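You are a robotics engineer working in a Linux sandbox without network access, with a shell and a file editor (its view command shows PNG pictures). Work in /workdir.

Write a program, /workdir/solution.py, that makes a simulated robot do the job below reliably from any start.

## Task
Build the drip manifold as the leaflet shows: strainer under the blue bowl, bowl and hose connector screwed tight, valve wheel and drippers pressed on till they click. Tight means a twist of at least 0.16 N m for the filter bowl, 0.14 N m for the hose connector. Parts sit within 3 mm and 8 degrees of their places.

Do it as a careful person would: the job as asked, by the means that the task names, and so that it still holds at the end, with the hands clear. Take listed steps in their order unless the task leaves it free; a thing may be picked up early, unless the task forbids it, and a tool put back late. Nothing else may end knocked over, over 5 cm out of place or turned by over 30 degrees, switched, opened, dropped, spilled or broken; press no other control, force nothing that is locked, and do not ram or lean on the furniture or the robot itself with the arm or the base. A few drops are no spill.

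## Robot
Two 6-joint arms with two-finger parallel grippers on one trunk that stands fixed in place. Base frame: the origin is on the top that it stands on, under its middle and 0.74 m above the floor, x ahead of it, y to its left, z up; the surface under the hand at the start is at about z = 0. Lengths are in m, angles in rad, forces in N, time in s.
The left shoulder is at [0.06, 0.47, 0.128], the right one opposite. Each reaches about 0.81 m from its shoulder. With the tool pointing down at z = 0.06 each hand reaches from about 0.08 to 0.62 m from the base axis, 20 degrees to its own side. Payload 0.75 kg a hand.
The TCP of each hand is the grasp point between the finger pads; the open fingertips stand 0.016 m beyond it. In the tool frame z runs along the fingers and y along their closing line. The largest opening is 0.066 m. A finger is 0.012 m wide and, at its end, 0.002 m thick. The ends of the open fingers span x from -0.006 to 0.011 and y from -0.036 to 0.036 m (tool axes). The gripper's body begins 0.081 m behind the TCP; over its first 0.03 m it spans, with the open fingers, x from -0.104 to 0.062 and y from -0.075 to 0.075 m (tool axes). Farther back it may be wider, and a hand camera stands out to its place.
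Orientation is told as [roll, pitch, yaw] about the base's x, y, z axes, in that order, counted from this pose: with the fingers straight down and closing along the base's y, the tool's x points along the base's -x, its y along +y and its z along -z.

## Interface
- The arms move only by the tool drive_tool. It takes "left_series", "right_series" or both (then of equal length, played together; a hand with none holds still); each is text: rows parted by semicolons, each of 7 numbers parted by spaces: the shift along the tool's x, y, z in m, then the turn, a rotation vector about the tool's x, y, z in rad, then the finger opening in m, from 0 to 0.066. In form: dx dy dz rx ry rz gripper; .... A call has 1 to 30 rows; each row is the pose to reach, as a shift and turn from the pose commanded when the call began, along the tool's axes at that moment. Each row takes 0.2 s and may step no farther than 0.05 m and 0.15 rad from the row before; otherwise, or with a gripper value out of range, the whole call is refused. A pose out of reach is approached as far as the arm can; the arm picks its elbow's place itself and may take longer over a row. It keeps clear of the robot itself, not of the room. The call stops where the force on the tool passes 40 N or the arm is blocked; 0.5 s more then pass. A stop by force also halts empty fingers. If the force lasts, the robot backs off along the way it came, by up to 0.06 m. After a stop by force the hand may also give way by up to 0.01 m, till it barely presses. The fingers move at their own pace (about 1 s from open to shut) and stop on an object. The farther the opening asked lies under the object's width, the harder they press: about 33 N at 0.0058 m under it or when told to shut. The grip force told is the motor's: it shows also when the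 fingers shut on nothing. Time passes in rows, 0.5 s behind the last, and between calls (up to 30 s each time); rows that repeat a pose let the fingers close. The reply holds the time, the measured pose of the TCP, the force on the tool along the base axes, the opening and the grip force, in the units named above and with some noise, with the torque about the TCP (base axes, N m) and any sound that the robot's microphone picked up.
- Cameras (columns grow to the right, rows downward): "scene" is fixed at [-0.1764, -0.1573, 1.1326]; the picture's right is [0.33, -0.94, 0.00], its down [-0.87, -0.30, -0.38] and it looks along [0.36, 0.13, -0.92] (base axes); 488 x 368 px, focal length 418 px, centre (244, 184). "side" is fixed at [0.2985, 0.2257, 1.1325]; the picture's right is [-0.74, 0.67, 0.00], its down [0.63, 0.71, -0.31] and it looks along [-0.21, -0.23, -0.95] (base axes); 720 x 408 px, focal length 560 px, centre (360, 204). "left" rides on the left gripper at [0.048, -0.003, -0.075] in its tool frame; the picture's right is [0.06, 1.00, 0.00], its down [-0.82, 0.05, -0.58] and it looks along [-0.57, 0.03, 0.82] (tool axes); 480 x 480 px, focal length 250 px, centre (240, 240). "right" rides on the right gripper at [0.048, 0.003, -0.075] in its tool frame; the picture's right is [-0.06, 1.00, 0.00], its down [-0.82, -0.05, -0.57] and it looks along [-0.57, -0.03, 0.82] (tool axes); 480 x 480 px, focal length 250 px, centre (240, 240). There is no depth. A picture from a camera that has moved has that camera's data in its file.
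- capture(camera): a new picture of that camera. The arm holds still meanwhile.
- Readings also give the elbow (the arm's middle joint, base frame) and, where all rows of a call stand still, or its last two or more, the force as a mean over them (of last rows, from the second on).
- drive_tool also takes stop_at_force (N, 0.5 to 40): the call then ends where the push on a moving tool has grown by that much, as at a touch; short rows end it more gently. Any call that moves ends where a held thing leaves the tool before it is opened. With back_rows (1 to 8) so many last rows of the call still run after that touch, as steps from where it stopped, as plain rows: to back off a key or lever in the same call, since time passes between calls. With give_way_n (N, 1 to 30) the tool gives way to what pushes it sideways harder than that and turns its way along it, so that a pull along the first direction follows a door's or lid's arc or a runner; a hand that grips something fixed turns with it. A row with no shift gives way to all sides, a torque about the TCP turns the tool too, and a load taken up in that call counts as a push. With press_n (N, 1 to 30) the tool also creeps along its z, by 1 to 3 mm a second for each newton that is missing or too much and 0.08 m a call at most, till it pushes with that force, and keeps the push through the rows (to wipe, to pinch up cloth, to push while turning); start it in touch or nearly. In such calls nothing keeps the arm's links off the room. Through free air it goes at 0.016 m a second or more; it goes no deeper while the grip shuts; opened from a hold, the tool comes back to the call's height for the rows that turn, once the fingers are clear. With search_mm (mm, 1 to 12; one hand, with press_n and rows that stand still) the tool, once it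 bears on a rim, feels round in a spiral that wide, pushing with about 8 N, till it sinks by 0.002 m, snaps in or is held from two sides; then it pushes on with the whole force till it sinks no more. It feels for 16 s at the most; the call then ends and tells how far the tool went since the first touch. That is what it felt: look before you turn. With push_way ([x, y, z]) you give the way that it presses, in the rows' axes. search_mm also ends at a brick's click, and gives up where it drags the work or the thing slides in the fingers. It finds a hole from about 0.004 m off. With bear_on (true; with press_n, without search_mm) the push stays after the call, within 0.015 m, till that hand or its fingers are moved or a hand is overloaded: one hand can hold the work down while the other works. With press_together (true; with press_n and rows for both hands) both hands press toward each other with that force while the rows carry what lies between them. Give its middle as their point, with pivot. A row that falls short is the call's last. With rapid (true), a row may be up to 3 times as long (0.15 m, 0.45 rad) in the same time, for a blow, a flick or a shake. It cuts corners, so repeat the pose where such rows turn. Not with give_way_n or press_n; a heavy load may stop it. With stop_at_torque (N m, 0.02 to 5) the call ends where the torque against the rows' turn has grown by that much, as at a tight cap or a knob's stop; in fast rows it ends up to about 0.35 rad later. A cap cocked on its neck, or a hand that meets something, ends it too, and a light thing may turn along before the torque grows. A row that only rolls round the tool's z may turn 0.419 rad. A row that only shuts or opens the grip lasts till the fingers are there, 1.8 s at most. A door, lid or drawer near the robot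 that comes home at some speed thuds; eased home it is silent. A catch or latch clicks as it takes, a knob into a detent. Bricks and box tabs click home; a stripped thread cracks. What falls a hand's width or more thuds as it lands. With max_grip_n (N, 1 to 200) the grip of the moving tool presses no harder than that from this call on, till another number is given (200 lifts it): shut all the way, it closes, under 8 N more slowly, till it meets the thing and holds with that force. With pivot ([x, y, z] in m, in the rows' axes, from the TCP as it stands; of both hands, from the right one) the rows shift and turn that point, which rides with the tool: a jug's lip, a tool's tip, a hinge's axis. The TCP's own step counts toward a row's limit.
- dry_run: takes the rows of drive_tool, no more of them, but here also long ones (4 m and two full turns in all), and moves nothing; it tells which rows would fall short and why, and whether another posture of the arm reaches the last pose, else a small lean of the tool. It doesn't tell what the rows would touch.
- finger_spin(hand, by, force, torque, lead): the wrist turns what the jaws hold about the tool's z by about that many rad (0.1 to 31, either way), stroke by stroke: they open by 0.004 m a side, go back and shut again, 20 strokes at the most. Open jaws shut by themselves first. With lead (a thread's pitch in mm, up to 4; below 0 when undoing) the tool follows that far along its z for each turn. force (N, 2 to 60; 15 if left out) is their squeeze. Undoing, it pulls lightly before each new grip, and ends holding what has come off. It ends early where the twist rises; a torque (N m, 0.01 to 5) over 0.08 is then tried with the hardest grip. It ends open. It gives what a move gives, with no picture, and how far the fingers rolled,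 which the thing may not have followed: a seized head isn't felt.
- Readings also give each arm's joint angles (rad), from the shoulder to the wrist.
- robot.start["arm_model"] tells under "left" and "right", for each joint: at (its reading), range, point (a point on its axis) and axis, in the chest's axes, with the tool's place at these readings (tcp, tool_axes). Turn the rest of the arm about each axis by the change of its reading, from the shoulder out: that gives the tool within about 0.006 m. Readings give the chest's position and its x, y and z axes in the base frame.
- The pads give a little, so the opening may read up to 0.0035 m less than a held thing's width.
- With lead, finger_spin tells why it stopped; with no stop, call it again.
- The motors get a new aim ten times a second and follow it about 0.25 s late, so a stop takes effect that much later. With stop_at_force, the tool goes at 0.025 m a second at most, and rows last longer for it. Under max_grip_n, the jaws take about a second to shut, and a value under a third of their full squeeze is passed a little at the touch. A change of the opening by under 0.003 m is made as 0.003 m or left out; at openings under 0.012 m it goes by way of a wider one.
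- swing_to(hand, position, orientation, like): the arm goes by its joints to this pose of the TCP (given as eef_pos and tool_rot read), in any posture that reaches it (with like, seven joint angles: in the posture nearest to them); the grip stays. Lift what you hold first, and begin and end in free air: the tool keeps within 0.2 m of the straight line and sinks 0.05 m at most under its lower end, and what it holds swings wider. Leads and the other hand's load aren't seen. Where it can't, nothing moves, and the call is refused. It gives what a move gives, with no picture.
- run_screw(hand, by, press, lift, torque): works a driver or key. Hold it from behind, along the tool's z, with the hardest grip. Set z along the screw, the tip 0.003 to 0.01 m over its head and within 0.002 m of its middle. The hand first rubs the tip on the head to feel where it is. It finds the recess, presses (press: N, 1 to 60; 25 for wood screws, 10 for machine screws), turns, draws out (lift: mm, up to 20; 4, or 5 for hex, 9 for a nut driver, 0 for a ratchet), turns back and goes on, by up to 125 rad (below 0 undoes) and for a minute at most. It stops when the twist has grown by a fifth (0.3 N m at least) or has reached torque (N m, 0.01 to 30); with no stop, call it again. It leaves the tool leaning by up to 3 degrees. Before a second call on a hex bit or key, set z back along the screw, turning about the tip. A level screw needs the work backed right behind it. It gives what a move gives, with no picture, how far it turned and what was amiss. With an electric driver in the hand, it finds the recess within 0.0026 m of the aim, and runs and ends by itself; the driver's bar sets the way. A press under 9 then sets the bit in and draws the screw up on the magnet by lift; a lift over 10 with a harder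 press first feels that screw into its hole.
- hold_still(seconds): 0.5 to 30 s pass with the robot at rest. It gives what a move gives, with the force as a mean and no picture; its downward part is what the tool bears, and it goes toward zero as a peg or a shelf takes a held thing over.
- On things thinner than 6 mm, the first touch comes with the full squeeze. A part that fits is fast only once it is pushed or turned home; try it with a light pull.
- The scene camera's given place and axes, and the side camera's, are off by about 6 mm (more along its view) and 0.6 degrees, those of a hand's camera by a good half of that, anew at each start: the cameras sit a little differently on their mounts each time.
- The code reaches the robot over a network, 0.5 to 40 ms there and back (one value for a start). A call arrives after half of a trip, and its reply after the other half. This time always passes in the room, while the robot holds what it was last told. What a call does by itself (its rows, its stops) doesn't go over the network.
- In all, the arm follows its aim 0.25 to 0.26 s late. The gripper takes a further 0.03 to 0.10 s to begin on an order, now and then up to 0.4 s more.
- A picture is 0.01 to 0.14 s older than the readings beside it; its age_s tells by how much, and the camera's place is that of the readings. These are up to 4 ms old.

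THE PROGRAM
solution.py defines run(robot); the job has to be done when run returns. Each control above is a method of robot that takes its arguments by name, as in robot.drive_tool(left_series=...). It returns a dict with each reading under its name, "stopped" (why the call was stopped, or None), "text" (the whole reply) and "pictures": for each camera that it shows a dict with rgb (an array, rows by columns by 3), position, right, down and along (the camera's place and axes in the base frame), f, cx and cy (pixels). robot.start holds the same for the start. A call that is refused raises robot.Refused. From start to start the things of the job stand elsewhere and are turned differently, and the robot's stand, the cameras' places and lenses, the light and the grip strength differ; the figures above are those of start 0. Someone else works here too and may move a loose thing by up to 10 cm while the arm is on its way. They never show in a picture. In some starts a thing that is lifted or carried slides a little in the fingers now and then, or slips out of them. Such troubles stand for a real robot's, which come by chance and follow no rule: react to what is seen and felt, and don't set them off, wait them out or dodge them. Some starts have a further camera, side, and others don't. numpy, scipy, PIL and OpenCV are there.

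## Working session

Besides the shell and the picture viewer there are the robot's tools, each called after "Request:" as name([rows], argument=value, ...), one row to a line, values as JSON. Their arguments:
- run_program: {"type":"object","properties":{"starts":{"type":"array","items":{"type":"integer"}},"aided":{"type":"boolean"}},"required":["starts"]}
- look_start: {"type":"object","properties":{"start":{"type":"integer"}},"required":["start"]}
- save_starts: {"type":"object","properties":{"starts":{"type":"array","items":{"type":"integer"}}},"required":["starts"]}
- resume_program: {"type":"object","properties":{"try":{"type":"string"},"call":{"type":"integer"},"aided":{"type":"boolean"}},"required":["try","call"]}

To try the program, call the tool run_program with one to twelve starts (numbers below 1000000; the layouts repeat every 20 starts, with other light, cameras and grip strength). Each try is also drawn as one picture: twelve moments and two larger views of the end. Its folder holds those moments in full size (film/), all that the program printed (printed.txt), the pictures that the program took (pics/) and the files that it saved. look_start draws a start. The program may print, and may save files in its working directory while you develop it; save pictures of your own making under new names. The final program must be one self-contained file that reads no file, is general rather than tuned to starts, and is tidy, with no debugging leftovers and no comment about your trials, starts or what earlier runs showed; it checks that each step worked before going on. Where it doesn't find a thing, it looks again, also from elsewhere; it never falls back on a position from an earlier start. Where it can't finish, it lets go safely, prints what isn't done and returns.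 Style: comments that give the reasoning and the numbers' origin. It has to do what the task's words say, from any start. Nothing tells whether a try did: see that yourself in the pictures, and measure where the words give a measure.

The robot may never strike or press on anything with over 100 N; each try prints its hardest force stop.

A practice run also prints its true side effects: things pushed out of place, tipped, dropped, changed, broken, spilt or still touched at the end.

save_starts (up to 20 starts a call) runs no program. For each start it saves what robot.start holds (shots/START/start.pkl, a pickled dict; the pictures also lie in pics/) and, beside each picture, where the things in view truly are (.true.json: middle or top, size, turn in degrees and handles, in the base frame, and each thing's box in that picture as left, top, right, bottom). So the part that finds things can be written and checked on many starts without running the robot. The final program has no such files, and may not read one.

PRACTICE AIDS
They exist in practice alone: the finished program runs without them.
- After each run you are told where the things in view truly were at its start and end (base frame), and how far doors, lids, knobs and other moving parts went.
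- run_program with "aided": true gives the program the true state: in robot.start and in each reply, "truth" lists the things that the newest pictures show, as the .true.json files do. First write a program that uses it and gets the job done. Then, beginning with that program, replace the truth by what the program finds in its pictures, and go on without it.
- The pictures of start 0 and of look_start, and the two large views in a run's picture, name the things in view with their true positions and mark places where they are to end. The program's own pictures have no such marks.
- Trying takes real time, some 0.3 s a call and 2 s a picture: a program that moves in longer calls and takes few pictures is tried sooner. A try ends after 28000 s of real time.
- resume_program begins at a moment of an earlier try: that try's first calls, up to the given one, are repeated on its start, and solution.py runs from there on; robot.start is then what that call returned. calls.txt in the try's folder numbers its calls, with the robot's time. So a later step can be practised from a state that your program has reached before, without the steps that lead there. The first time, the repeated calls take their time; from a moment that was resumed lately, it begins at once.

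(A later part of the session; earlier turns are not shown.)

```bash
cd /workdir && ls -la . src exp runs | head -120 && wc -l src/*.py && cat build.sh sub.py
```

```text
.:
total 164
drwxr-xr-x 11 agent agent  4096 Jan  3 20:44 .
drwxr-xr-x 22 root  root   4096 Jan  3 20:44 ..
drwxr-xr-x  2 agent agent  4096 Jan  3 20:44 __pycache__
-rwxr-xr-x  1 agent agent   186 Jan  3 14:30 build.sh
-rw-r--r--  1 agent agent   626 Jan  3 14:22 crop.py
drwxr-xr-x  2 agent agent  4096 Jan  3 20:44 exp
-rw-r--r--  1 agent agent   594 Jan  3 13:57 mont.py
drwxr-xr-x  2 agent agent  4096 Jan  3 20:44 pics
drwxr-xr-x 18 agent agent  4096 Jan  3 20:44 runs
drwxr-xr-x 22 agent agent  4096 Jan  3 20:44 shots
-rw-r--r--  1 agent agent 99368 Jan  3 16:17 solution.py
drwxr-xr-x  2 agent agent  4096 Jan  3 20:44 src
drwxr-xr-x  3 agent agent  4096 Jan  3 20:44 start0
-rw-r--r--  1 agent agent   335 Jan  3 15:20 sub.py
drwxr-xr-x  3 agent agent  4096 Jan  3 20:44 tmp
-rw-r--r--  1 agent agent  1168 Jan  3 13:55 tools_leaf.py
drwxr-xr-x  2 agent agent  4096 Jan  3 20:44 view

exp:
total 516
drwxr-xr-x  2 agent agent   4096 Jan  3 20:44 .
drwxr-xr-x 11 agent agent   4096 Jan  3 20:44 ..
-rw-r--r--  1 agent agent    904 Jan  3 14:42 a5.py
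-rw-r--r--  1 agent agent    341 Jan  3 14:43 a5b.py
-rw-r--r--  1 agent agent    578 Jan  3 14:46 a5c.py
-rw-r--r--  1 agent agent   1577 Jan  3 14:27 armfit.py
-rw-r--r--  1 agent agent   2039 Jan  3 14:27 armfit2.py
-rw-r--r--  1 agent agent   3361 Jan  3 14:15 base.py
-rw-r--r--  1 agent agent   2735 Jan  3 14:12 calman.py
-rw-r--r--  1 agent agent   2197 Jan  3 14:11 calman2.py
-rw-r--r--  1 agent agent   2870 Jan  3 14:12 calman3.py
-rw-r--r--  1 agent agent   3464 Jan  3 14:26 calman4.py
-rw-r--r--  1 agent agent   4596 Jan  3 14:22 calpart.py
-rw-r--r--  1 agent agent   1988 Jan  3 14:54 col.py
-rw-r--r--  1 agent agent   1307 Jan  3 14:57 col2.py
-rw-r--r--  1 agent agent    906 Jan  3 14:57 col3.py
-rw-r--r--  1 agent agent   5265 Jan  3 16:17 dbg.py
-rw-r--r--  1 agent agent   1285 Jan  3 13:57 e1.py
-rw-r--r--  1 agent agent   1438 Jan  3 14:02 e2.py
-rw-r--r--  1 agent agent    981 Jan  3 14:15 e3.py
-rw-r--r--  1 agent agent   2651 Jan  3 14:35 e4.py
-rw-r--r--  1 agent agent   1094 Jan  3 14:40 e5.py
-rw-r--r--  1 agent agent   1620 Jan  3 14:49 e6.py
-rw-r--r--  1 agent agent   1161 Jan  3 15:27 e7.py
-rw-r--r--  1 agent agent     60 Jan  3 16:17 e8.py
-rw-r--r--  1 agent agent   1272 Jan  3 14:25 fing0.py
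-rw-r--r--  1 agent agent   3238 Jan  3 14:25 fing1.py
-rw-r--r--  1 agent agent   1110 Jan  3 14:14 gr.py
-rw-r--r--  1 agent agent    842 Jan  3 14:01 init0.pkl
-rw-r--r--  1 agent agent   1221 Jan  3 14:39 jl.py
-rw-r--r--  1 agent agent    694 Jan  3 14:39 jn.py
-rw-r--r--  1 agent agent    890 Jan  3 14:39 jn2.py
-rw-r--r--  1 agent agent    954 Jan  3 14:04 kin.py
-rw-r--r--  1 agent agent   1119 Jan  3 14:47 kp.py
-rw-r--r--  1 agent agent    995 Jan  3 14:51 kp2.py
-rw-r--r--  1 agent agent  35442 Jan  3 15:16 layouts.pkl
-rw-r--r--  1 agent agent   1055 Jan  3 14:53 lf.py
-rw-r--r--  1 agent agent  99308 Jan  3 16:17 lib.py
-rw-r--r--  1 agent agent   2809 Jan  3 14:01 ov0.py
-rw-r--r--  1 agent agent 166401 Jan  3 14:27 poses.pkl
-rw-r--r--  1 agent agent   1044 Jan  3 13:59 rect.py
-rw-r--r--  1 agent agent    906 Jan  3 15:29 replay.py
-rw-r--r--  1 agent agent   1252 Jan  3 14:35 t1.py
-rw-r--r--  1 agent agent    492 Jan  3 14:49 t2.py
-rw-r--r--  1 agent agent   1210 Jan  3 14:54 t3.py
-rw-r--r--  1 agent agent    946 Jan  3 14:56 t4.py
-rw-r--r--  1 agent agent   1156 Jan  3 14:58 t5.py
-rw-r--r--  1 agent agent   1942 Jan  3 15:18 t6.py
-rw-r--r--  1 agent agent   2111 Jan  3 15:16 t7.py
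-rw-r--r--  1 agent agent    796 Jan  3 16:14 t8.py
-rw-r--r--  1 agent agent   1048 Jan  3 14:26 v1.py
-rw-r--r--  1 agent agent   9158 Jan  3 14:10 vis.py
-rw-r--r--  1 agent agent    674 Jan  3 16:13 wall.py

runs:
total 72
drwxr-xr-x 18 agent agent 4096 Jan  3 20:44 .
drwxr-xr-x 11 agent agent 4096 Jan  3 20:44 ..
drwxr-xr-x  3 agent agent 4096 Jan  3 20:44 002_start37
drwxr-xr-x  2 agent agent 4096 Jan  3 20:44 003_start0
drwxr-xr-x  2 agent agent 4096 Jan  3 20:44 004_start0
drwxr-xr-x  2 agent agent 4096 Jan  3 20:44 005_start0
drwxr-xr-x  2 agent agent 4096 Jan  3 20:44 006_start0
drwxr-xr-x  2 agent agent 4096 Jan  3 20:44 007_start0
drwxr-xr-x  2 agent agent 4096 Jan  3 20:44 007_start23
drwxr-xr-x  2 agent agent 4096 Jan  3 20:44 008_start0
drwxr-xr-x  2 agent agent 4096 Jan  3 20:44 009_start0
drwxr-xr-x  2 agent agent 4096 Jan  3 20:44 010_start0
drwxr-xr-x  2 agent agent 4096 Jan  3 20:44 011_start0
drwxr-xr-x  2 agent agent 4096 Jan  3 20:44 012_start0
drwxr-xr-x  2 agent agent 4096 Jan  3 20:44 013_start0
drwxr-xr-x  2 agent agent 4096 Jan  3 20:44 014_start0
drwxr-xr-x  2 agent agent 4096 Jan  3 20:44 014_start21
drwxr-xr-x  2 agent agent 4096 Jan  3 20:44 014_start50

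src:
total 120
drwxr-xr-x  2 agent agent  4096 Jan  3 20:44 .
drwxr-xr-x 11 agent agent  4096 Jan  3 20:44 ..
-rw-r--r--  1 agent agent  2026 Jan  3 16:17 00_head.py
-rw-r--r--  1 agent agent  6929 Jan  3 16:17 10_shapes.py
-rw-r--r--  1 agent agent 16552 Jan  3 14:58 20_vision.py
-rw-r--r--  1 agent agent  8949 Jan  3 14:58 25_finding.py
-rw-r--r--  1 agent agent 12064 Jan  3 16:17 30_arm.py
-rw-r--r--  1 agent agent  5558 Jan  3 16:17 35_clearance.py
-rw-r--r--  1 agent agent 10852 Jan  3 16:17 40_world.py
-rw-r--r--  1 agent agent 10757 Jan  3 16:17 45_plans.py
-rw-r--r--  1 agent agent  7755 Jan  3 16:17 50_job.py
-rw-r--r--  1 agent agent 12601 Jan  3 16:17 55_fitting.py
   74 src/00_head.py
  128 src/10_shapes.py
  309 src/20_vision.py
  156 src/25_finding.py
  236 src/30_arm.py
  108 src/35_clearance.py
  211 src/40_world.py
  206 src/45_plans.py
  171 src/50_job.py
  262 src/55_fitting.py
 1861 total
#!/bin/bash
# build.sh [extra files]: concatenates the modules into solution.py
cd /workdir; cat src/[0-9]*.py "$@" > solution.py; python3 -m py_compile solution.py && wc -l solution.py
def sub(f,a,b):
    f='/workdir/src/'+f if '/' not in f else f
    s=open(f).read(); assert s.count(a)==1,(f,a,s.count(a)); open(f,'w').write(s.replace(a,b))
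def between(f,a,b,new):
    f='/workdir/src/'+f if '/' not in f else f
    s=open(f).read(); i=s.index(a); j=s.index(b,i+1) if b else len(s); open(f,'w').write(s[:i]+new+s[j:])
```

```bash
cd /workdir && cat src/00_head.py src/10_shapes.py
```

```text
"""Builds the drip manifold of the leaflet with two soft arms and their cameras."""
import contextlib
import copy

import cv2
import numpy as np
from scipy.spatial.transform import Rotation

# ----------------------------------------------------------------------------------------------
# Geometry. A pose is a 4 x 4 matrix; a twist is a shift and then a turn, along the base axes.
# ----------------------------------------------------------------------------------------------

MM = 0.001
UP = np.array([0.0, 0.0, 1.0])
FINGERS_DOWN = np.diag([-1.0, 1.0, -1.0])  # the tool's axes at roll = pitch = yaw = 0


def unit(v):
    return v / (np.linalg.norm(v, axis=-1, keepdims=True) + 1e-12)


def wrapped(angle):
    return (angle + np.pi) % (2 * np.pi) - np.pi


def heading(v):
    return np.arctan2(v[1], v[0])


def turn(w):
    return cv2.Rodrigues(np.asarray(w, float))[0]


def rotvec(R):
    sine = (R - R.T)[(2, 0, 1), (1, 2, 0)] / 2
    angle = np.arctan2(np.linalg.norm(sine), (np.trace(R) - 1) / 2)
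    return angle * unit(sine) if angle < 3 else Rotation.from_matrix(R).as_rotvec()


def frame(position=(0, 0, 0), axes=np.eye(3)):
    T = np.eye(4)
    T[:3, :3], T[:3, 3] = axes, position
    return T


def inverse(T):
    return frame(-T[:3, 3] @ T[:3, :3], T[:3, :3].T)


def placed(T, points):
    return np.asarray(points) @ T[:3, :3].T + T[:3, 3]


def twisted(T, twist):
    return frame(T[:3, 3] + twist[:3], turn(twist[3:]) @ T[:3, :3])


def twist_to(A, B):
    return np.r_[B[:3, 3] - A[:3, 3], rotvec(B[:3, :3] @ A[:3, :3].T)]


def shifted(T, shift):
    return frame(T[:3, 3] + shift, T[:3, :3])


def spun(T, centre, angle):
    """Turned clockwise, as seen from above, about the upright through a point."""
    R = turn(-angle * UP)
    return frame(centre + R @ (T[:3, 3] - centre), R @ T[:3, :3])


def tool_axes(yaw, lean=0.0):
    """Fingers down, the hand's camera looking toward yaw; lean swings the tips toward the camera."""
    return turn(yaw * UP) @ FINGERS_DOWN @ turn([0, lean, 0])


# ----------------------------------------------------------------------------------------------
# Shapes, as stacks of cones and a few boxes. The sizes (mm) were measured by fitting these
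# outlines to close pictures of the things from many sides.
# ----------------------------------------------------------------------------------------------

# Typical colours. Only their ratios are used, so the light and a camera's cast drop out.
COLOURS = dict(bench=(120, 155, 195), slab=(165, 165, 160), black=(48, 50, 56), valve=(140, 150, 163),
               brass=(175, 145, 45), barb=(130, 140, 155), steel=(200, 203, 208), wood=(230, 200, 140),
               yellow=(215, 175, 40), mesh=(115, 115, 125), blue=(35, 85, 190), orange=(220, 110, 35),
               white=(225, 225, 225), red=(190, 35, 35), green=(35, 140, 65))
STUFF = {name: i for i, name in enumerate(COLOURS)}
DARK = 20  # added before taking logarithms, so that the grain of dark pixels does not count
LOG_COLOURS = np.log(np.array(list(COLOURS.values()), float) + DARK)


def lathe(stuff, outline, origin=(0, 0, 0), axis=UP):
    """Cones (origin, axis, z0, r0, z1, r1, stuff) through an outline of (height, radius) in mm."""
    return [np.r_[np.multiply(origin, MM), axis, np.multiply([*a, *b], MM), STUFF[stuff]]
            for a, b in zip(outline, outline[1:]) if b[0] > a[0]]


def box(stuff, middle, half):
    return np.multiply(middle, MM), np.multiply(half, MM), STUFF[stuff]


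class Body:
    def __init__(self, name, cones=(), boxes=(), rest=np.eye(4)):
        self.name = name
        self.cones = np.reshape(cones, (-1, 11))
        self.boxes = list(boxes)
        self.rest = rest  # its pose when it stands at the origin
        self.pose = None

    @property
    def position(self):
        return self.pose[:3, 3]

    @property
    def axis(self):
        return self.pose[:3, 2]


# Places along the manifold (mm from the slab's middle, toward the drippers).
INLET, FILTER, VALVE, BARBS = -155.1, -90.4, -22.6, (32.1, 72.1, 112.1, 152.1)
SLAB_TOP, BOARD_TOP = 29.6, 9.0


def manifold_body():
    on_pipe, along = (0, 0, 45.7), (1, 0, 0)
    cones = lathe("black", [(INLET, 11.9), (167, 11.9), (169, 9.9)], on_pipe, along)
    boxes = [box("slab", (0, 0, SLAB_TOP / 2), (178.7, 48.9, SLAB_TOP / 2))]
    for clamp in (-126.3, 92.1):
        cones += lathe("steel", [(clamp - 5, 13.7), (clamp + 5, 13.7)], on_pipe, along)
        boxes.append(box("steel", (clamp, 0, SLAB_TOP + 0.5), (5, 32, 0.5)))
    for barb in BARBS:
        cones += lathe("black", [(45.7, 7.5), (62.6, 7.5)], (barb, 0, 0))
        cones += lathe("barb", [(62.6, 3), (70.8, 3), (71.8, 2.3)], (barb, 0, 0))
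    cones += lathe("valve", [(SLAB_TOP, 15.8), (63.7, 15.8), (67.5, 6)], (VALVE, 0, 0))
    cones += lathe("brass", [(67.5, 3.8), (76.2, 3.8), (77.2, 3)], (VALVE, 0, 0))
    cones += lathe("black", [(SLAB_TOP, 21.5), (40, 22.7), (66.9, 22.7), (66.9, 16.9), (78.5, 16.9),
                             (80, 15.4)], (FILTER, 0, 0))
    cones += lathe("black", [(SLAB_TOP, 14.6), (67, 14.6), (67, 12), (77, 12), (78.5, 10.5)], (INLET, 0, 0))
    return Body("manifold", cones, boxes)


def board_body():
    return Body("board", boxes=[box("wood", (0, 0, BOARD_TOP / 2), (129.2, 84.5, BOARD_TOP / 2))])


def leaflet_body():
    """The sheet leans back by 30 degrees; the box takes in the prop behind it."""
    return Body("leaflet", boxes=[box("white", (0, 153, -50), (210, 153, 50))],
                rest=frame((0, -0.0965, 0), turn((np.pi / 3, 0, 0))))


class Part(Body):
    """A round part. Its origin is the middle of its open foot, and z is its axis."""

    def __init__(self, name, colour, cones, grip, seat, rim, fit, tight=None):
        super().__init__(name, cones)
        self.colour = colour
        self.fit, self.tight = fit, tight  # "stand", "screw" (till so many N m) or "press"
        self.height = self.cones[:, 8].max()
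        self.radius = self.cones[:, [7, 9]].max()
        self.body_height = self.cones[self.cones[:, 9] > 0.8 * self.radius, 8].max()  # without a nozzle
        self.grip_height, self.grip_width = np.multiply(grip, MM)  # where the pads take it
        self.seat = np.multiply([seat[0], 0, seat[1]], MM)  # its foot when home, on the manifold
        self.rim = rim * MM  # height of the top of what it goes onto
        self.state = "loose"  # then "held", "started" (on its seat, but not yet fast) and "home"
        self.in_hand = self.on_manifold = None  # its pose in what carries it
        self.fast = False  # its snap has been heard, or its twist felt
        self.twists = []  # felt while it was screwed on
        self.last_seen = None  # where it was when it went missing
        self.clear_height = self.height - self.grip_height + 0.035  # lifts the fingertips 30 mm over it

    def lose(self):
        self.last_seen = self.position
        self.state, self.pose, self.on_manifold, self.fast, self.twists = "loose", None, None, False, []


def parts_in_order():
    """The leaflet's steps; from the valve outward it shows the drippers red, green, green, red."""
    strainer = (lathe("yellow", [(0, 10.9), (12.4, 10.9)]) + lathe("mesh", [(12.4, 10.9), (24.3, 10.9)])
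                + lathe("yellow", [(24.3, 10.9), (30.3, 10.9)]) + lathe("mesh", [(30.3, 10.9), (42.2, 10.9)])
                + lathe("yellow", [(42.2, 10.9), (54.7, 10.9), (56, 9.6)]))
    bowl = lathe("blue", [(0, 22.1), (17.4, 22.1), (17.4, 21.4), (58.1, 21.4), (64, 18.2)])
    connector = lathe("orange", [(0, 16.5), (15.8, 16.5), (21, 8.4), (28, 8.4), (28, 7.9), (39.6, 7.9),
                                 (42, 6.7)])
    wheel = lathe("white", [(0, 15.5), (15.8, 15.5), (18, 13.8)])
    dripper = [(0, 8.9), (5.3, 9.7), (12.1, 9.7), (14.8, 8.4), (14.8, 3), (21.9, 3), (25, 2)]
    parts = [Part("strainer", "yellow", strainer, (44, 22), (FILTER, 68), 80, "stand"),
             Part("filter bowl", "blue", bowl, (45, 43), (FILTER, 67), 80, "screw", 0.16),
             Part("hose connector", "orange", connector, (10, 33), (INLET, 68.5), 78.5, "screw", 0.14),
             Part("valve wheel", "white", wheel, (10, 31), (VALVE, 68), 77.2, "press")]
    for barb, colour in zip(BARBS, ("red", "green", "green", "red")):
        parts.append(Part(colour + " dripper", colour, lathe(colour, dripper), (10, 19.5), (barb, 64), 71.8, "press"))
    return parts


# Corners of a finger's outline in the tool frame, y counted from its pad: along the front edge to
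# the tip, across the tip, and back along the rear edge. Triangulated in the hand cameras' pictures.
FINGER = MM * np.array([(19.0, 24.9, -35.7), (8.96, 2.52, 14.77), (11.4, 0.16, 16.35), (-1.08, -0.05, 16.0),
                        (-12.94, 3.25, -16.76), (-25.3, 6.71, -50.8)])
PINCH = MM * np.array([1, 0, 11])  # the point between the pads that is put on a part's axis
TIPS = MM * np.array([5, 0, 16])  # the middle between the fingertips
FULLY_OPEN = 0.066
```

```bash
cd /workdir && cat src/20_vision.py
```

```text
# ----------------------------------------------------------------------------------------------
# Vision: predict the outlines of known shapes in a picture, and move the shapes (or the camera)
# till the outlines lie on the picture's edges.
# ----------------------------------------------------------------------------------------------

class View:
    """A picture and the pose of its camera (x right, y down, z along the view)."""

    def __init__(self, picture):
        self.rgb = picture["rgb"]
        self.focal = picture["f"]
        self.centre = np.array([picture["cx"], picture["cy"]]) - 0.5  # pixels count from their middles
        axes = np.stack([picture["right"], picture["down"], picture["along"]], 1)
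        self.pose = frame(picture["position"], Rotation.from_matrix(axes).as_matrix())
        self.smooth = cv2.GaussianBlur(self.rgb.astype(np.float32), (0, 0), 0.6)
        self.hidden = np.zeros(self.rgb.shape[:2], np.uint8)
        self.slope_cache, self.tones, self.nearest = {}, None, None  # worked out when first needed

    def local(self, points):
        return (points - self.pose[:3, 3]) @ self.pose[:3, :3]

    def pixels(self, points):
        p = self.local(points)
        return self.centre + self.focal * p[..., :2] / np.maximum(p[..., 2:], 1e-3)

    def rays(self, pixels):
        flat = (pixels - self.centre) / self.focal
        return unit(np.concatenate([flat, np.ones_like(flat[..., :1])], -1) @ self.pose[:3, :3].T)

    def on_level(self, pixels, height):
        rays = self.rays(pixels)
        return self.pose[:3, 3] + rays * (height - self.pose[2, 3]) / np.minimum(rays[..., 2:], -1e-3)

    def shows(self, points, border=4):
        uv = self.pixels(points)
        size = np.array(self.rgb.shape[1::-1])
        inside = (self.local(points)[..., 2] > 0.02) & ((uv > border) & (uv < size - 1 - border)).all(-1)
        index = np.clip(uv.round().astype(int), 0, size - 1)
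        return inside & (self.hidden[index[..., 1], index[..., 0]] == 0)

    def flow(self, points, pivot):
        """Pixels that the points move for each unit of a twist about the pivot: n x 2 x 6."""
        p = self.local(points)
        R = self.pose[:3, :3]
        shift = self.focal / p[:, 2, None, None] * (R.T[:2] - (p[:, :2] / p[:, 2:])[..., None] * R[:, 2])
        return np.concatenate([shift, np.cross((points - pivot)[:, None], shift)], 2)

    def slopes(self, blur):
        """Gradients of the log colours, scaled so that a step edge gives its own height."""
        if blur not in self.slope_cache:
            log = cv2.GaussianBlur(np.log(self.smooth + DARK), (0, 0), blur)
            both = np.concatenate([np.gradient(log, axis=1), np.gradient(log, axis=0)], 2)
            self.slope_cache[blur] = both * (2.5 * blur + 1) * (self.hidden[..., None] == 0)
        return self.slope_cache[blur]

    def hide_fingers(self, tool, opening):
        """Masks each finger, and its knuckle, which stands out over the front edge."""
        front, tip, heel = FINGER[0], FINGER[2], FINGER[5]
        knuckle = MM * np.array([(21.8, 5, -38), (21.8, 31, -38)])
        beyond = [(0, 0.1, -0.06), (-0.04, 0.006, -0.07)]
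        for side in (1, -1):
            for outline in ([front, tip + (0, 0.0015, 0), tip, FINGER[3], heel, beyond[1], beyond[0]],
                            [*knuckle, beyond[0], beyond[1]]):
                corners = (np.array(outline) + (0, opening / 2, 0)) * (1, side, 1)
                cv2.fillPoly(self.hidden, [self.pixels(placed(tool, corners)).round().astype(np.int32)], 1)
        self.hidden = cv2.dilate(self.hidden, np.ones((7, 7), np.uint8))


def solids(bodies):
    """The bodies' cones and boxes in the base frame, each with the index of its body."""
    cones, boxes = [np.zeros((0, 12))], []
    for i, body in enumerate(bodies):
        c, R = body.cones, body.pose[:3, :3]
        cones.append(np.c_[placed(body.pose, c[:, :3]), c[:, 3:6] @ R.T, c[:, 6:], np.full(len(c), i)])
        boxes += [(R, placed(body.pose, middle), half, stuff, i) for middle, half, stuff in body.boxes]
    return np.vstack(cones), boxes


def cast(eye, rays, cones, boxes):
    """Distance, stuff and body of what each ray meets first; the bench is body -1."""
    miss = 99.0
    hits = [np.where(rays[:, 2] < -1e-3, eye[2] / np.maximum(-rays[:, 2], 1e-3), miss - 1)[:, None]]
    with np.errstate(all="ignore"):
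        offset, axis = eye - cones[:, :3], cones[:, 3:6]
        z0, r0, z1, r1 = cones[:, 6:10].T
        eye_z, ray_z = (offset * axis).sum(1), rays @ axis.T
        # Squared distance from the axis along the ray: a t^2 + 2 b t + c.
        a, b, c = 1 - ray_z ** 2, rays @ offset.T - eye_z * ray_z, (offset ** 2).sum(1) - eye_z ** 2
        taper = (r1 - r0) / (z1 - z0)
        eye_r = r0 + taper * (eye_z - z0)
        a2, b2 = a - (taper * ray_z) ** 2, b - eye_r * taper * ray_z
        t = (-b2 - np.sqrt(b2 ** 2 - a2 * (c - eye_r ** 2))) / a2
        z = eye_z + t * ray_z
        nearest = np.where((z >= z0) & (z <= z1) & (t > 0), t, miss)
        for z, r in ((z0, r0), (z1, r1)):
            t = (z - eye_z) / ray_z
            nearest = np.where((t > 0) & (t < nearest) & ((a * t + 2 * b) * t + c <= r * r), t, nearest)
        hits.append(nearest)
        for R, middle, half, _, _ in boxes:
            start, way = (eye - middle) @ R, rays @ R
            t1, t2 = (-half - start) / way, (half - start) / way
            enter, leave = np.minimum(t1, t2).max(1), np.maximum(t1, t2).min(1)
            hits.append(np.where((enter < leave) & (enter > 0), enter, miss)[:, None])
    hits = np.hstack(hits)
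    first = hits.argmin(1)
    stuff = np.r_[STUFF["bench"], cones[:, 10], [b[3] for b in boxes]].astype(int)
    owner = np.r_[-1, cones[:, 11], [b[4] for b in boxes]].astype(int)
    return hits[np.arange(len(rays)), first], stuff[first], owner[first]


def creases(eye, cones, boxes, step):
    """Points and tangents on everything that could show as an edge: rims, flanks and box edges."""
    found, last_rim = [], None

    def add(points, tangents, owner):
        found.append(np.c_[points, np.broadcast_to(tangents, points.shape), np.full(len(points), owner)])

    def spread(n):
        return (np.arange(n)[:, None] + 0.5) / max(n, 1)

    for cone in cones:
        origin, axis, (z0, r0, z1, r1), owner = cone[:3], cone[3:6], cone[6:10], cone[11]
        eye_z = (eye - origin) @ axis
        to_eye = eye - origin - eye_z * axis
        near, side = unit(to_eye), np.cross(axis, unit(to_eye))
        for z, r in ((z0, r0), (z1, r1)):
            if last_rim != (*origin, z, r):
                last_rim = (*origin, z, r)
                angle = 2 * np.pi * spread(max(16, int(2 * np.pi * r / step)))
                cos, sin = np.cos(angle), np.sin(angle)
                add(origin + z * axis + r * (cos * near + sin * side), cos * side - sin * near, owner)
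        taper = (r1 - r0) / (z1 - z0)
        cos = np.clip((r0 + taper * (eye_z - z0)) / (np.linalg.norm(to_eye) + 1e-9), -1, 1)
        u = spread(int(np.ceil((z1 - z0) / step / 1.5)))
        for sin in np.sqrt(1 - cos ** 2) * np.array([-1, 1]):
            out = cos * near + sin * side
            add(origin + (z0 + u * (z1 - z0)) * axis + (r0 + u * (r1 - r0)) * out, axis + taper * out, owner)
    for R, middle, half, stuff, owner in boxes:
        for k in range(3):
            u = 2 * spread(int(half[k] / step)) - 1
            for signs in ((1, 1), (1, -1), (-1, 1), (-1, -1)):
                corners = np.roll(np.c_[u, np.tile(signs, (len(u), 1))], k, axis=1)
                if stuff == STUFF["slab"]:  # its foot is lost in its own shadow
                    corners = corners[corners[:, 2] > -1]
                add(middle + (corners * half) @ R.T, R[:, k], owner)
    found = np.vstack(found)
    return found[:, :3], unit(found[:, 3:6]), found[:, 6].astype(int)


class Edges:
    """Points of an outline, with the change of log colour expected along each one's normal."""

    def __init__(self, view, points, tangents, owner):
        self.points, self.owner = points, owner
        self.pixels = view.pixels(points)
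        along = unit(view.pixels(points + 1e-4 * tangents) - self.pixels)
        self.normals = np.c_[-along[:, 1], along[:, 0]]
        self.weights = np.zeros((len(points), 3))

    def keep(self, which):
        for name, values in vars(self).items():
            setattr(self, name, values[which])

    def expect(self, before, after):
        """Weights that turn the expected change into 1. Where the hues differ, brightness counts
        little, because shading and shadows change it."""
        change = LOG_COLOURS[after] - LOG_COLOURS[before]
        grey = change.mean(1, keepdims=True)
        hue = change - grey
        weights = hue + grey * np.where(np.linalg.norm(hue, axis=1, keepdims=True) > 0.25, 0.1, 1)
        self.weights = weights / (weights * change).sum(1, keepdims=True)


def outline(view, bodies, others=(), step=0.002):
    """The edges of the bodies that the view should show; the others only hide things."""
    eye = view.pose[:3, 3]
    points, tangents, owner = creases(eye, *solids(bodies), step)
    seen = view.shows(points)
    edges = Edges(view, points[seen], tangents[seen], owner[seen])
    # An edge is usable where the stuff changes right at it and then stays so for 2 px either way.
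    probes = edges.pixels + np.array([-0.15, 0.15, -2, 2])[:, None, None] * edges.normals
    distance, stuff, _ = cast(eye, view.rays(probes.reshape(-1, 2)), *solids([*bodies, *others]))
    distance, stuff = distance.reshape(4, -1), stuff.reshape(4, -1)
    in_front = np.abs(distance[:2].min(0) - np.linalg.norm(edges.points - eye, axis=1)) < 0.004
    usable = in_front & (stuff[0] != stuff[1]) & (stuff[0] == stuff[2]) & (stuff[1] == stuff[3])
    edges.keep(usable)
    edges.expect(stuff[0, usable], stuff[1, usable])
    return edges


def finger_outline(view, tool, opening):
    points, tangents = [], []
    for side in (1, -1):
        corners = placed(tool, (FINGER + (0, opening / 2, 0)) * (1, side, 1))
        for i, start, end, n in ((0, 0.45, 0.97, 22), (2, 0.25, 0.85, 8), (3, 0.04, 0.96, 16),
                                 (4, 0.04, 0.85, 16)):
            way = corners[i + 1] - corners[i]
            points.append(corners[i] + np.linspace(start, end, n)[:, None] * way)
            tangents.append(np.tile(side * unit(way), (n, 1)))
    points = np.vstack(points)
    edges = Edges(view, points, np.vstack(tangents), np.zeros(len(points), int))
    edges.expect(np.full(len(points), STUFF["black"]), np.full(len(points), STUFF["steel"]))
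    return edges


def measure(view, edges, reach):
    """How far along its normal (px) the best matching edge lies from each point; NaN for none."""
    along = np.arange(-reach - 2, reach + 2.01, 0.5)
    line = edges.pixels[:, None] + along[:, None] * edges.normals[:, None]
    sideways = edges.normals[:, None, ::-1] * (1, -1)
    colours = np.mean([cv2.remap(view.smooth, (line + k * sideways).astype(np.float32), None, cv2.INTER_LINEAR,
                                 borderMode=cv2.BORDER_REPLICATE) for k in (-1, 0, 1)], 0)
    log = np.log(colours + DARK)
    match, along = ((log[:, 4:] - log[:, :-4]) * edges.weights[:, None]).sum(2), along[2:-2]
    peak = np.pad((match[:, 1:-1] >= match[:, :-2]) & (match[:, 1:-1] > match[:, 2:]), ((0, 0), (1, 1)))
    score = np.where(peak & (match > 0.15), np.minimum(match, 0.8) * np.exp(-0.8 * (along / reach) ** 2), 0)
    best = score.argmax(1)
    # Logarithms pull an edge toward its dark side, so its exact place comes from the plain colours.
    index = np.clip(best[:, None] + np.arange(-2, 7), 0, colours.shape[1] - 1)
    near = np.take_along_axis(colours, index[..., None], 1)
    rise = np.maximum((np.diff(near, axis=1) * (near[:, -1:] - near[:, :1])).sum(2), 0) ** 2 + 1e-9
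    offset = along[best] + rise @ (0.5 * np.arange(8) - 1.75) / rise.sum(1)
    return np.where(score.max(1) > 0, offset, np.nan)


def rough_guesses(view, edges, flow, count):
    """Searches the unknowns (each of unit spread) for values that lay the edges onto the picture's:
    a swarm of guesses, of which the best are scattered ever less on an ever sharper picture."""
    rng = np.random.default_rng(0)
    some = rng.permutation(len(flow))[:160]
    flow = flow[some].reshape(-1, flow.shape[2])
    weights = (edges.normals[some, :, None] * edges.weights[some, None]).reshape(-1, 6).astype(np.float32)
    _, spread, basis = np.linalg.svd(flow / np.sqrt(len(some)), full_matrices=False)
    basis, spread = basis[spread > 0.2], spread[spread > 0.2]
    swarm = 1.2 * rng.standard_normal((2400, len(spread)))
    for blur in (5, 3, 3, 2, 1.2):
        pixels = edges.pixels[some] + (swarm @ basis @ flow.T).reshape(len(swarm), -1, 2)
        u, v = np.clip(pixels.round().astype(int), 0, np.array(view.rgb.shape[1::-1]) - 1).transpose(2, 0, 1)
        match = np.clip(np.einsum("gnc,nc->gn", view.slopes(blur)[v, u], weights), 0, 0.7).mean(1)
        best = swarm[np.argsort(0.002 * (swarm ** 2).sum(1) - match)[:40]]
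        scatter = np.minimum(0.5, 0.7 * blur / spread) * rng.random((1000, 1))
        swarm = np.vstack([best, np.tile(best, (25, 1)) + scatter * rng.standard_normal((1000, len(spread)))])
    guesses = []
    for guess in best:
        if len(guesses) < count and all(np.linalg.norm((guess - g) * spread) > 4 for g in guesses):
            guesses.append(guess)
    return [guess @ basis for guess in guesses]


class Fit:
    """Moves bodies, or the view itself, till the outline lies on the picture's edges.

    movers: bodies in the order of the outline's owners, and then perhaps the view.
    spread: their stacked twists for one standard deviation of each unknown.
    """
    EDGE_NOISE = 2.0  # px; one point is good to 0.3 px, but its neighbours share its error

    def __init__(self, view, movers, spread, predict, tries=2):
        self.view, self.movers, self.spread, self.predict = view, movers, spread, predict
        self.before = [mover.pose for mover in movers]
        nothing = np.zeros(spread.shape[1])
        edges, flow = self.linearised(nothing)
        results = [self.refined(nothing, (5, 3, 2))]
        unsure = len(flow) > 10 and np.sqrt((flow ** 2).sum((1, 2)).mean()) > 3
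        if unsure and tries and results[0][2].mean() < 0.8:
            results += [self.refined(guess, (6, 4, 3, 2)) for guess in rough_guesses(view, edges, flow, tries)]
        self.values, self.covariance, self.good, self.edges = max(
            results, key=lambda r: r[2].sum() * r[2].sum() / (len(r[2]) + 1) - 0.5 * r[0] @ r[0])
        self.apply(self.values)

    def apply(self, values):
        for mover, pose, twist in zip(self.movers, self.before, (self.spread @ values).reshape(-1, 6)):
            mover.pose = twisted(pose, twist)

    def undo(self):
        self.apply(0 * self.values)

    def linearised(self, values):
        self.apply(values)
        edges = self.predict()
        flows = []
        for i, mover in enumerate(self.movers):
            share = -1 if mover is self.view else (edges.owner == i)[:, None, None]
            flows.append(share * self.view.flow(edges.points, mover.pose[:3, 3]))
        return edges, np.concatenate(flows, 2) @ self.spread

    def refined(self, values, reaches):
        information = prior = np.eye(len(values))
        for reach in reaches:
            edges, flow = self.linearised(values)
            if not len(flow):
                return values, prior, np.zeros(0, bool), edges
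            offset = measure(self.view, edges, reach)
            found = ~np.isnan(offset)
            slope, offset = np.einsum("ni,nik->nk", edges.normals, flow), np.nan_to_num(offset)
            step = 0 * values
            for scale in np.geomspace(0.7 * reach, max(0.5, 0.2 * reach), 6):  # outliers fade out
                weight = found / (self.EDGE_NOISE * (1 + ((offset - slope @ step) / scale) ** 2)) ** 2
                information = prior + slope.T @ (weight[:, None] * slope)
                step = np.linalg.solve(information, slope.T @ (weight * offset) - values)
            values = values + step
        return values, np.linalg.inv(information), found & (np.abs(offset - slope @ step) < 1.2), edges

    def matches(self, owner=None):
        """How many of the expected edge points were found, and what share of them that is."""
        good = self.good if owner is None else self.good[self.edges.owner == owner]
        return int(good.sum()), good.sum() / max(len(good), 1)
```

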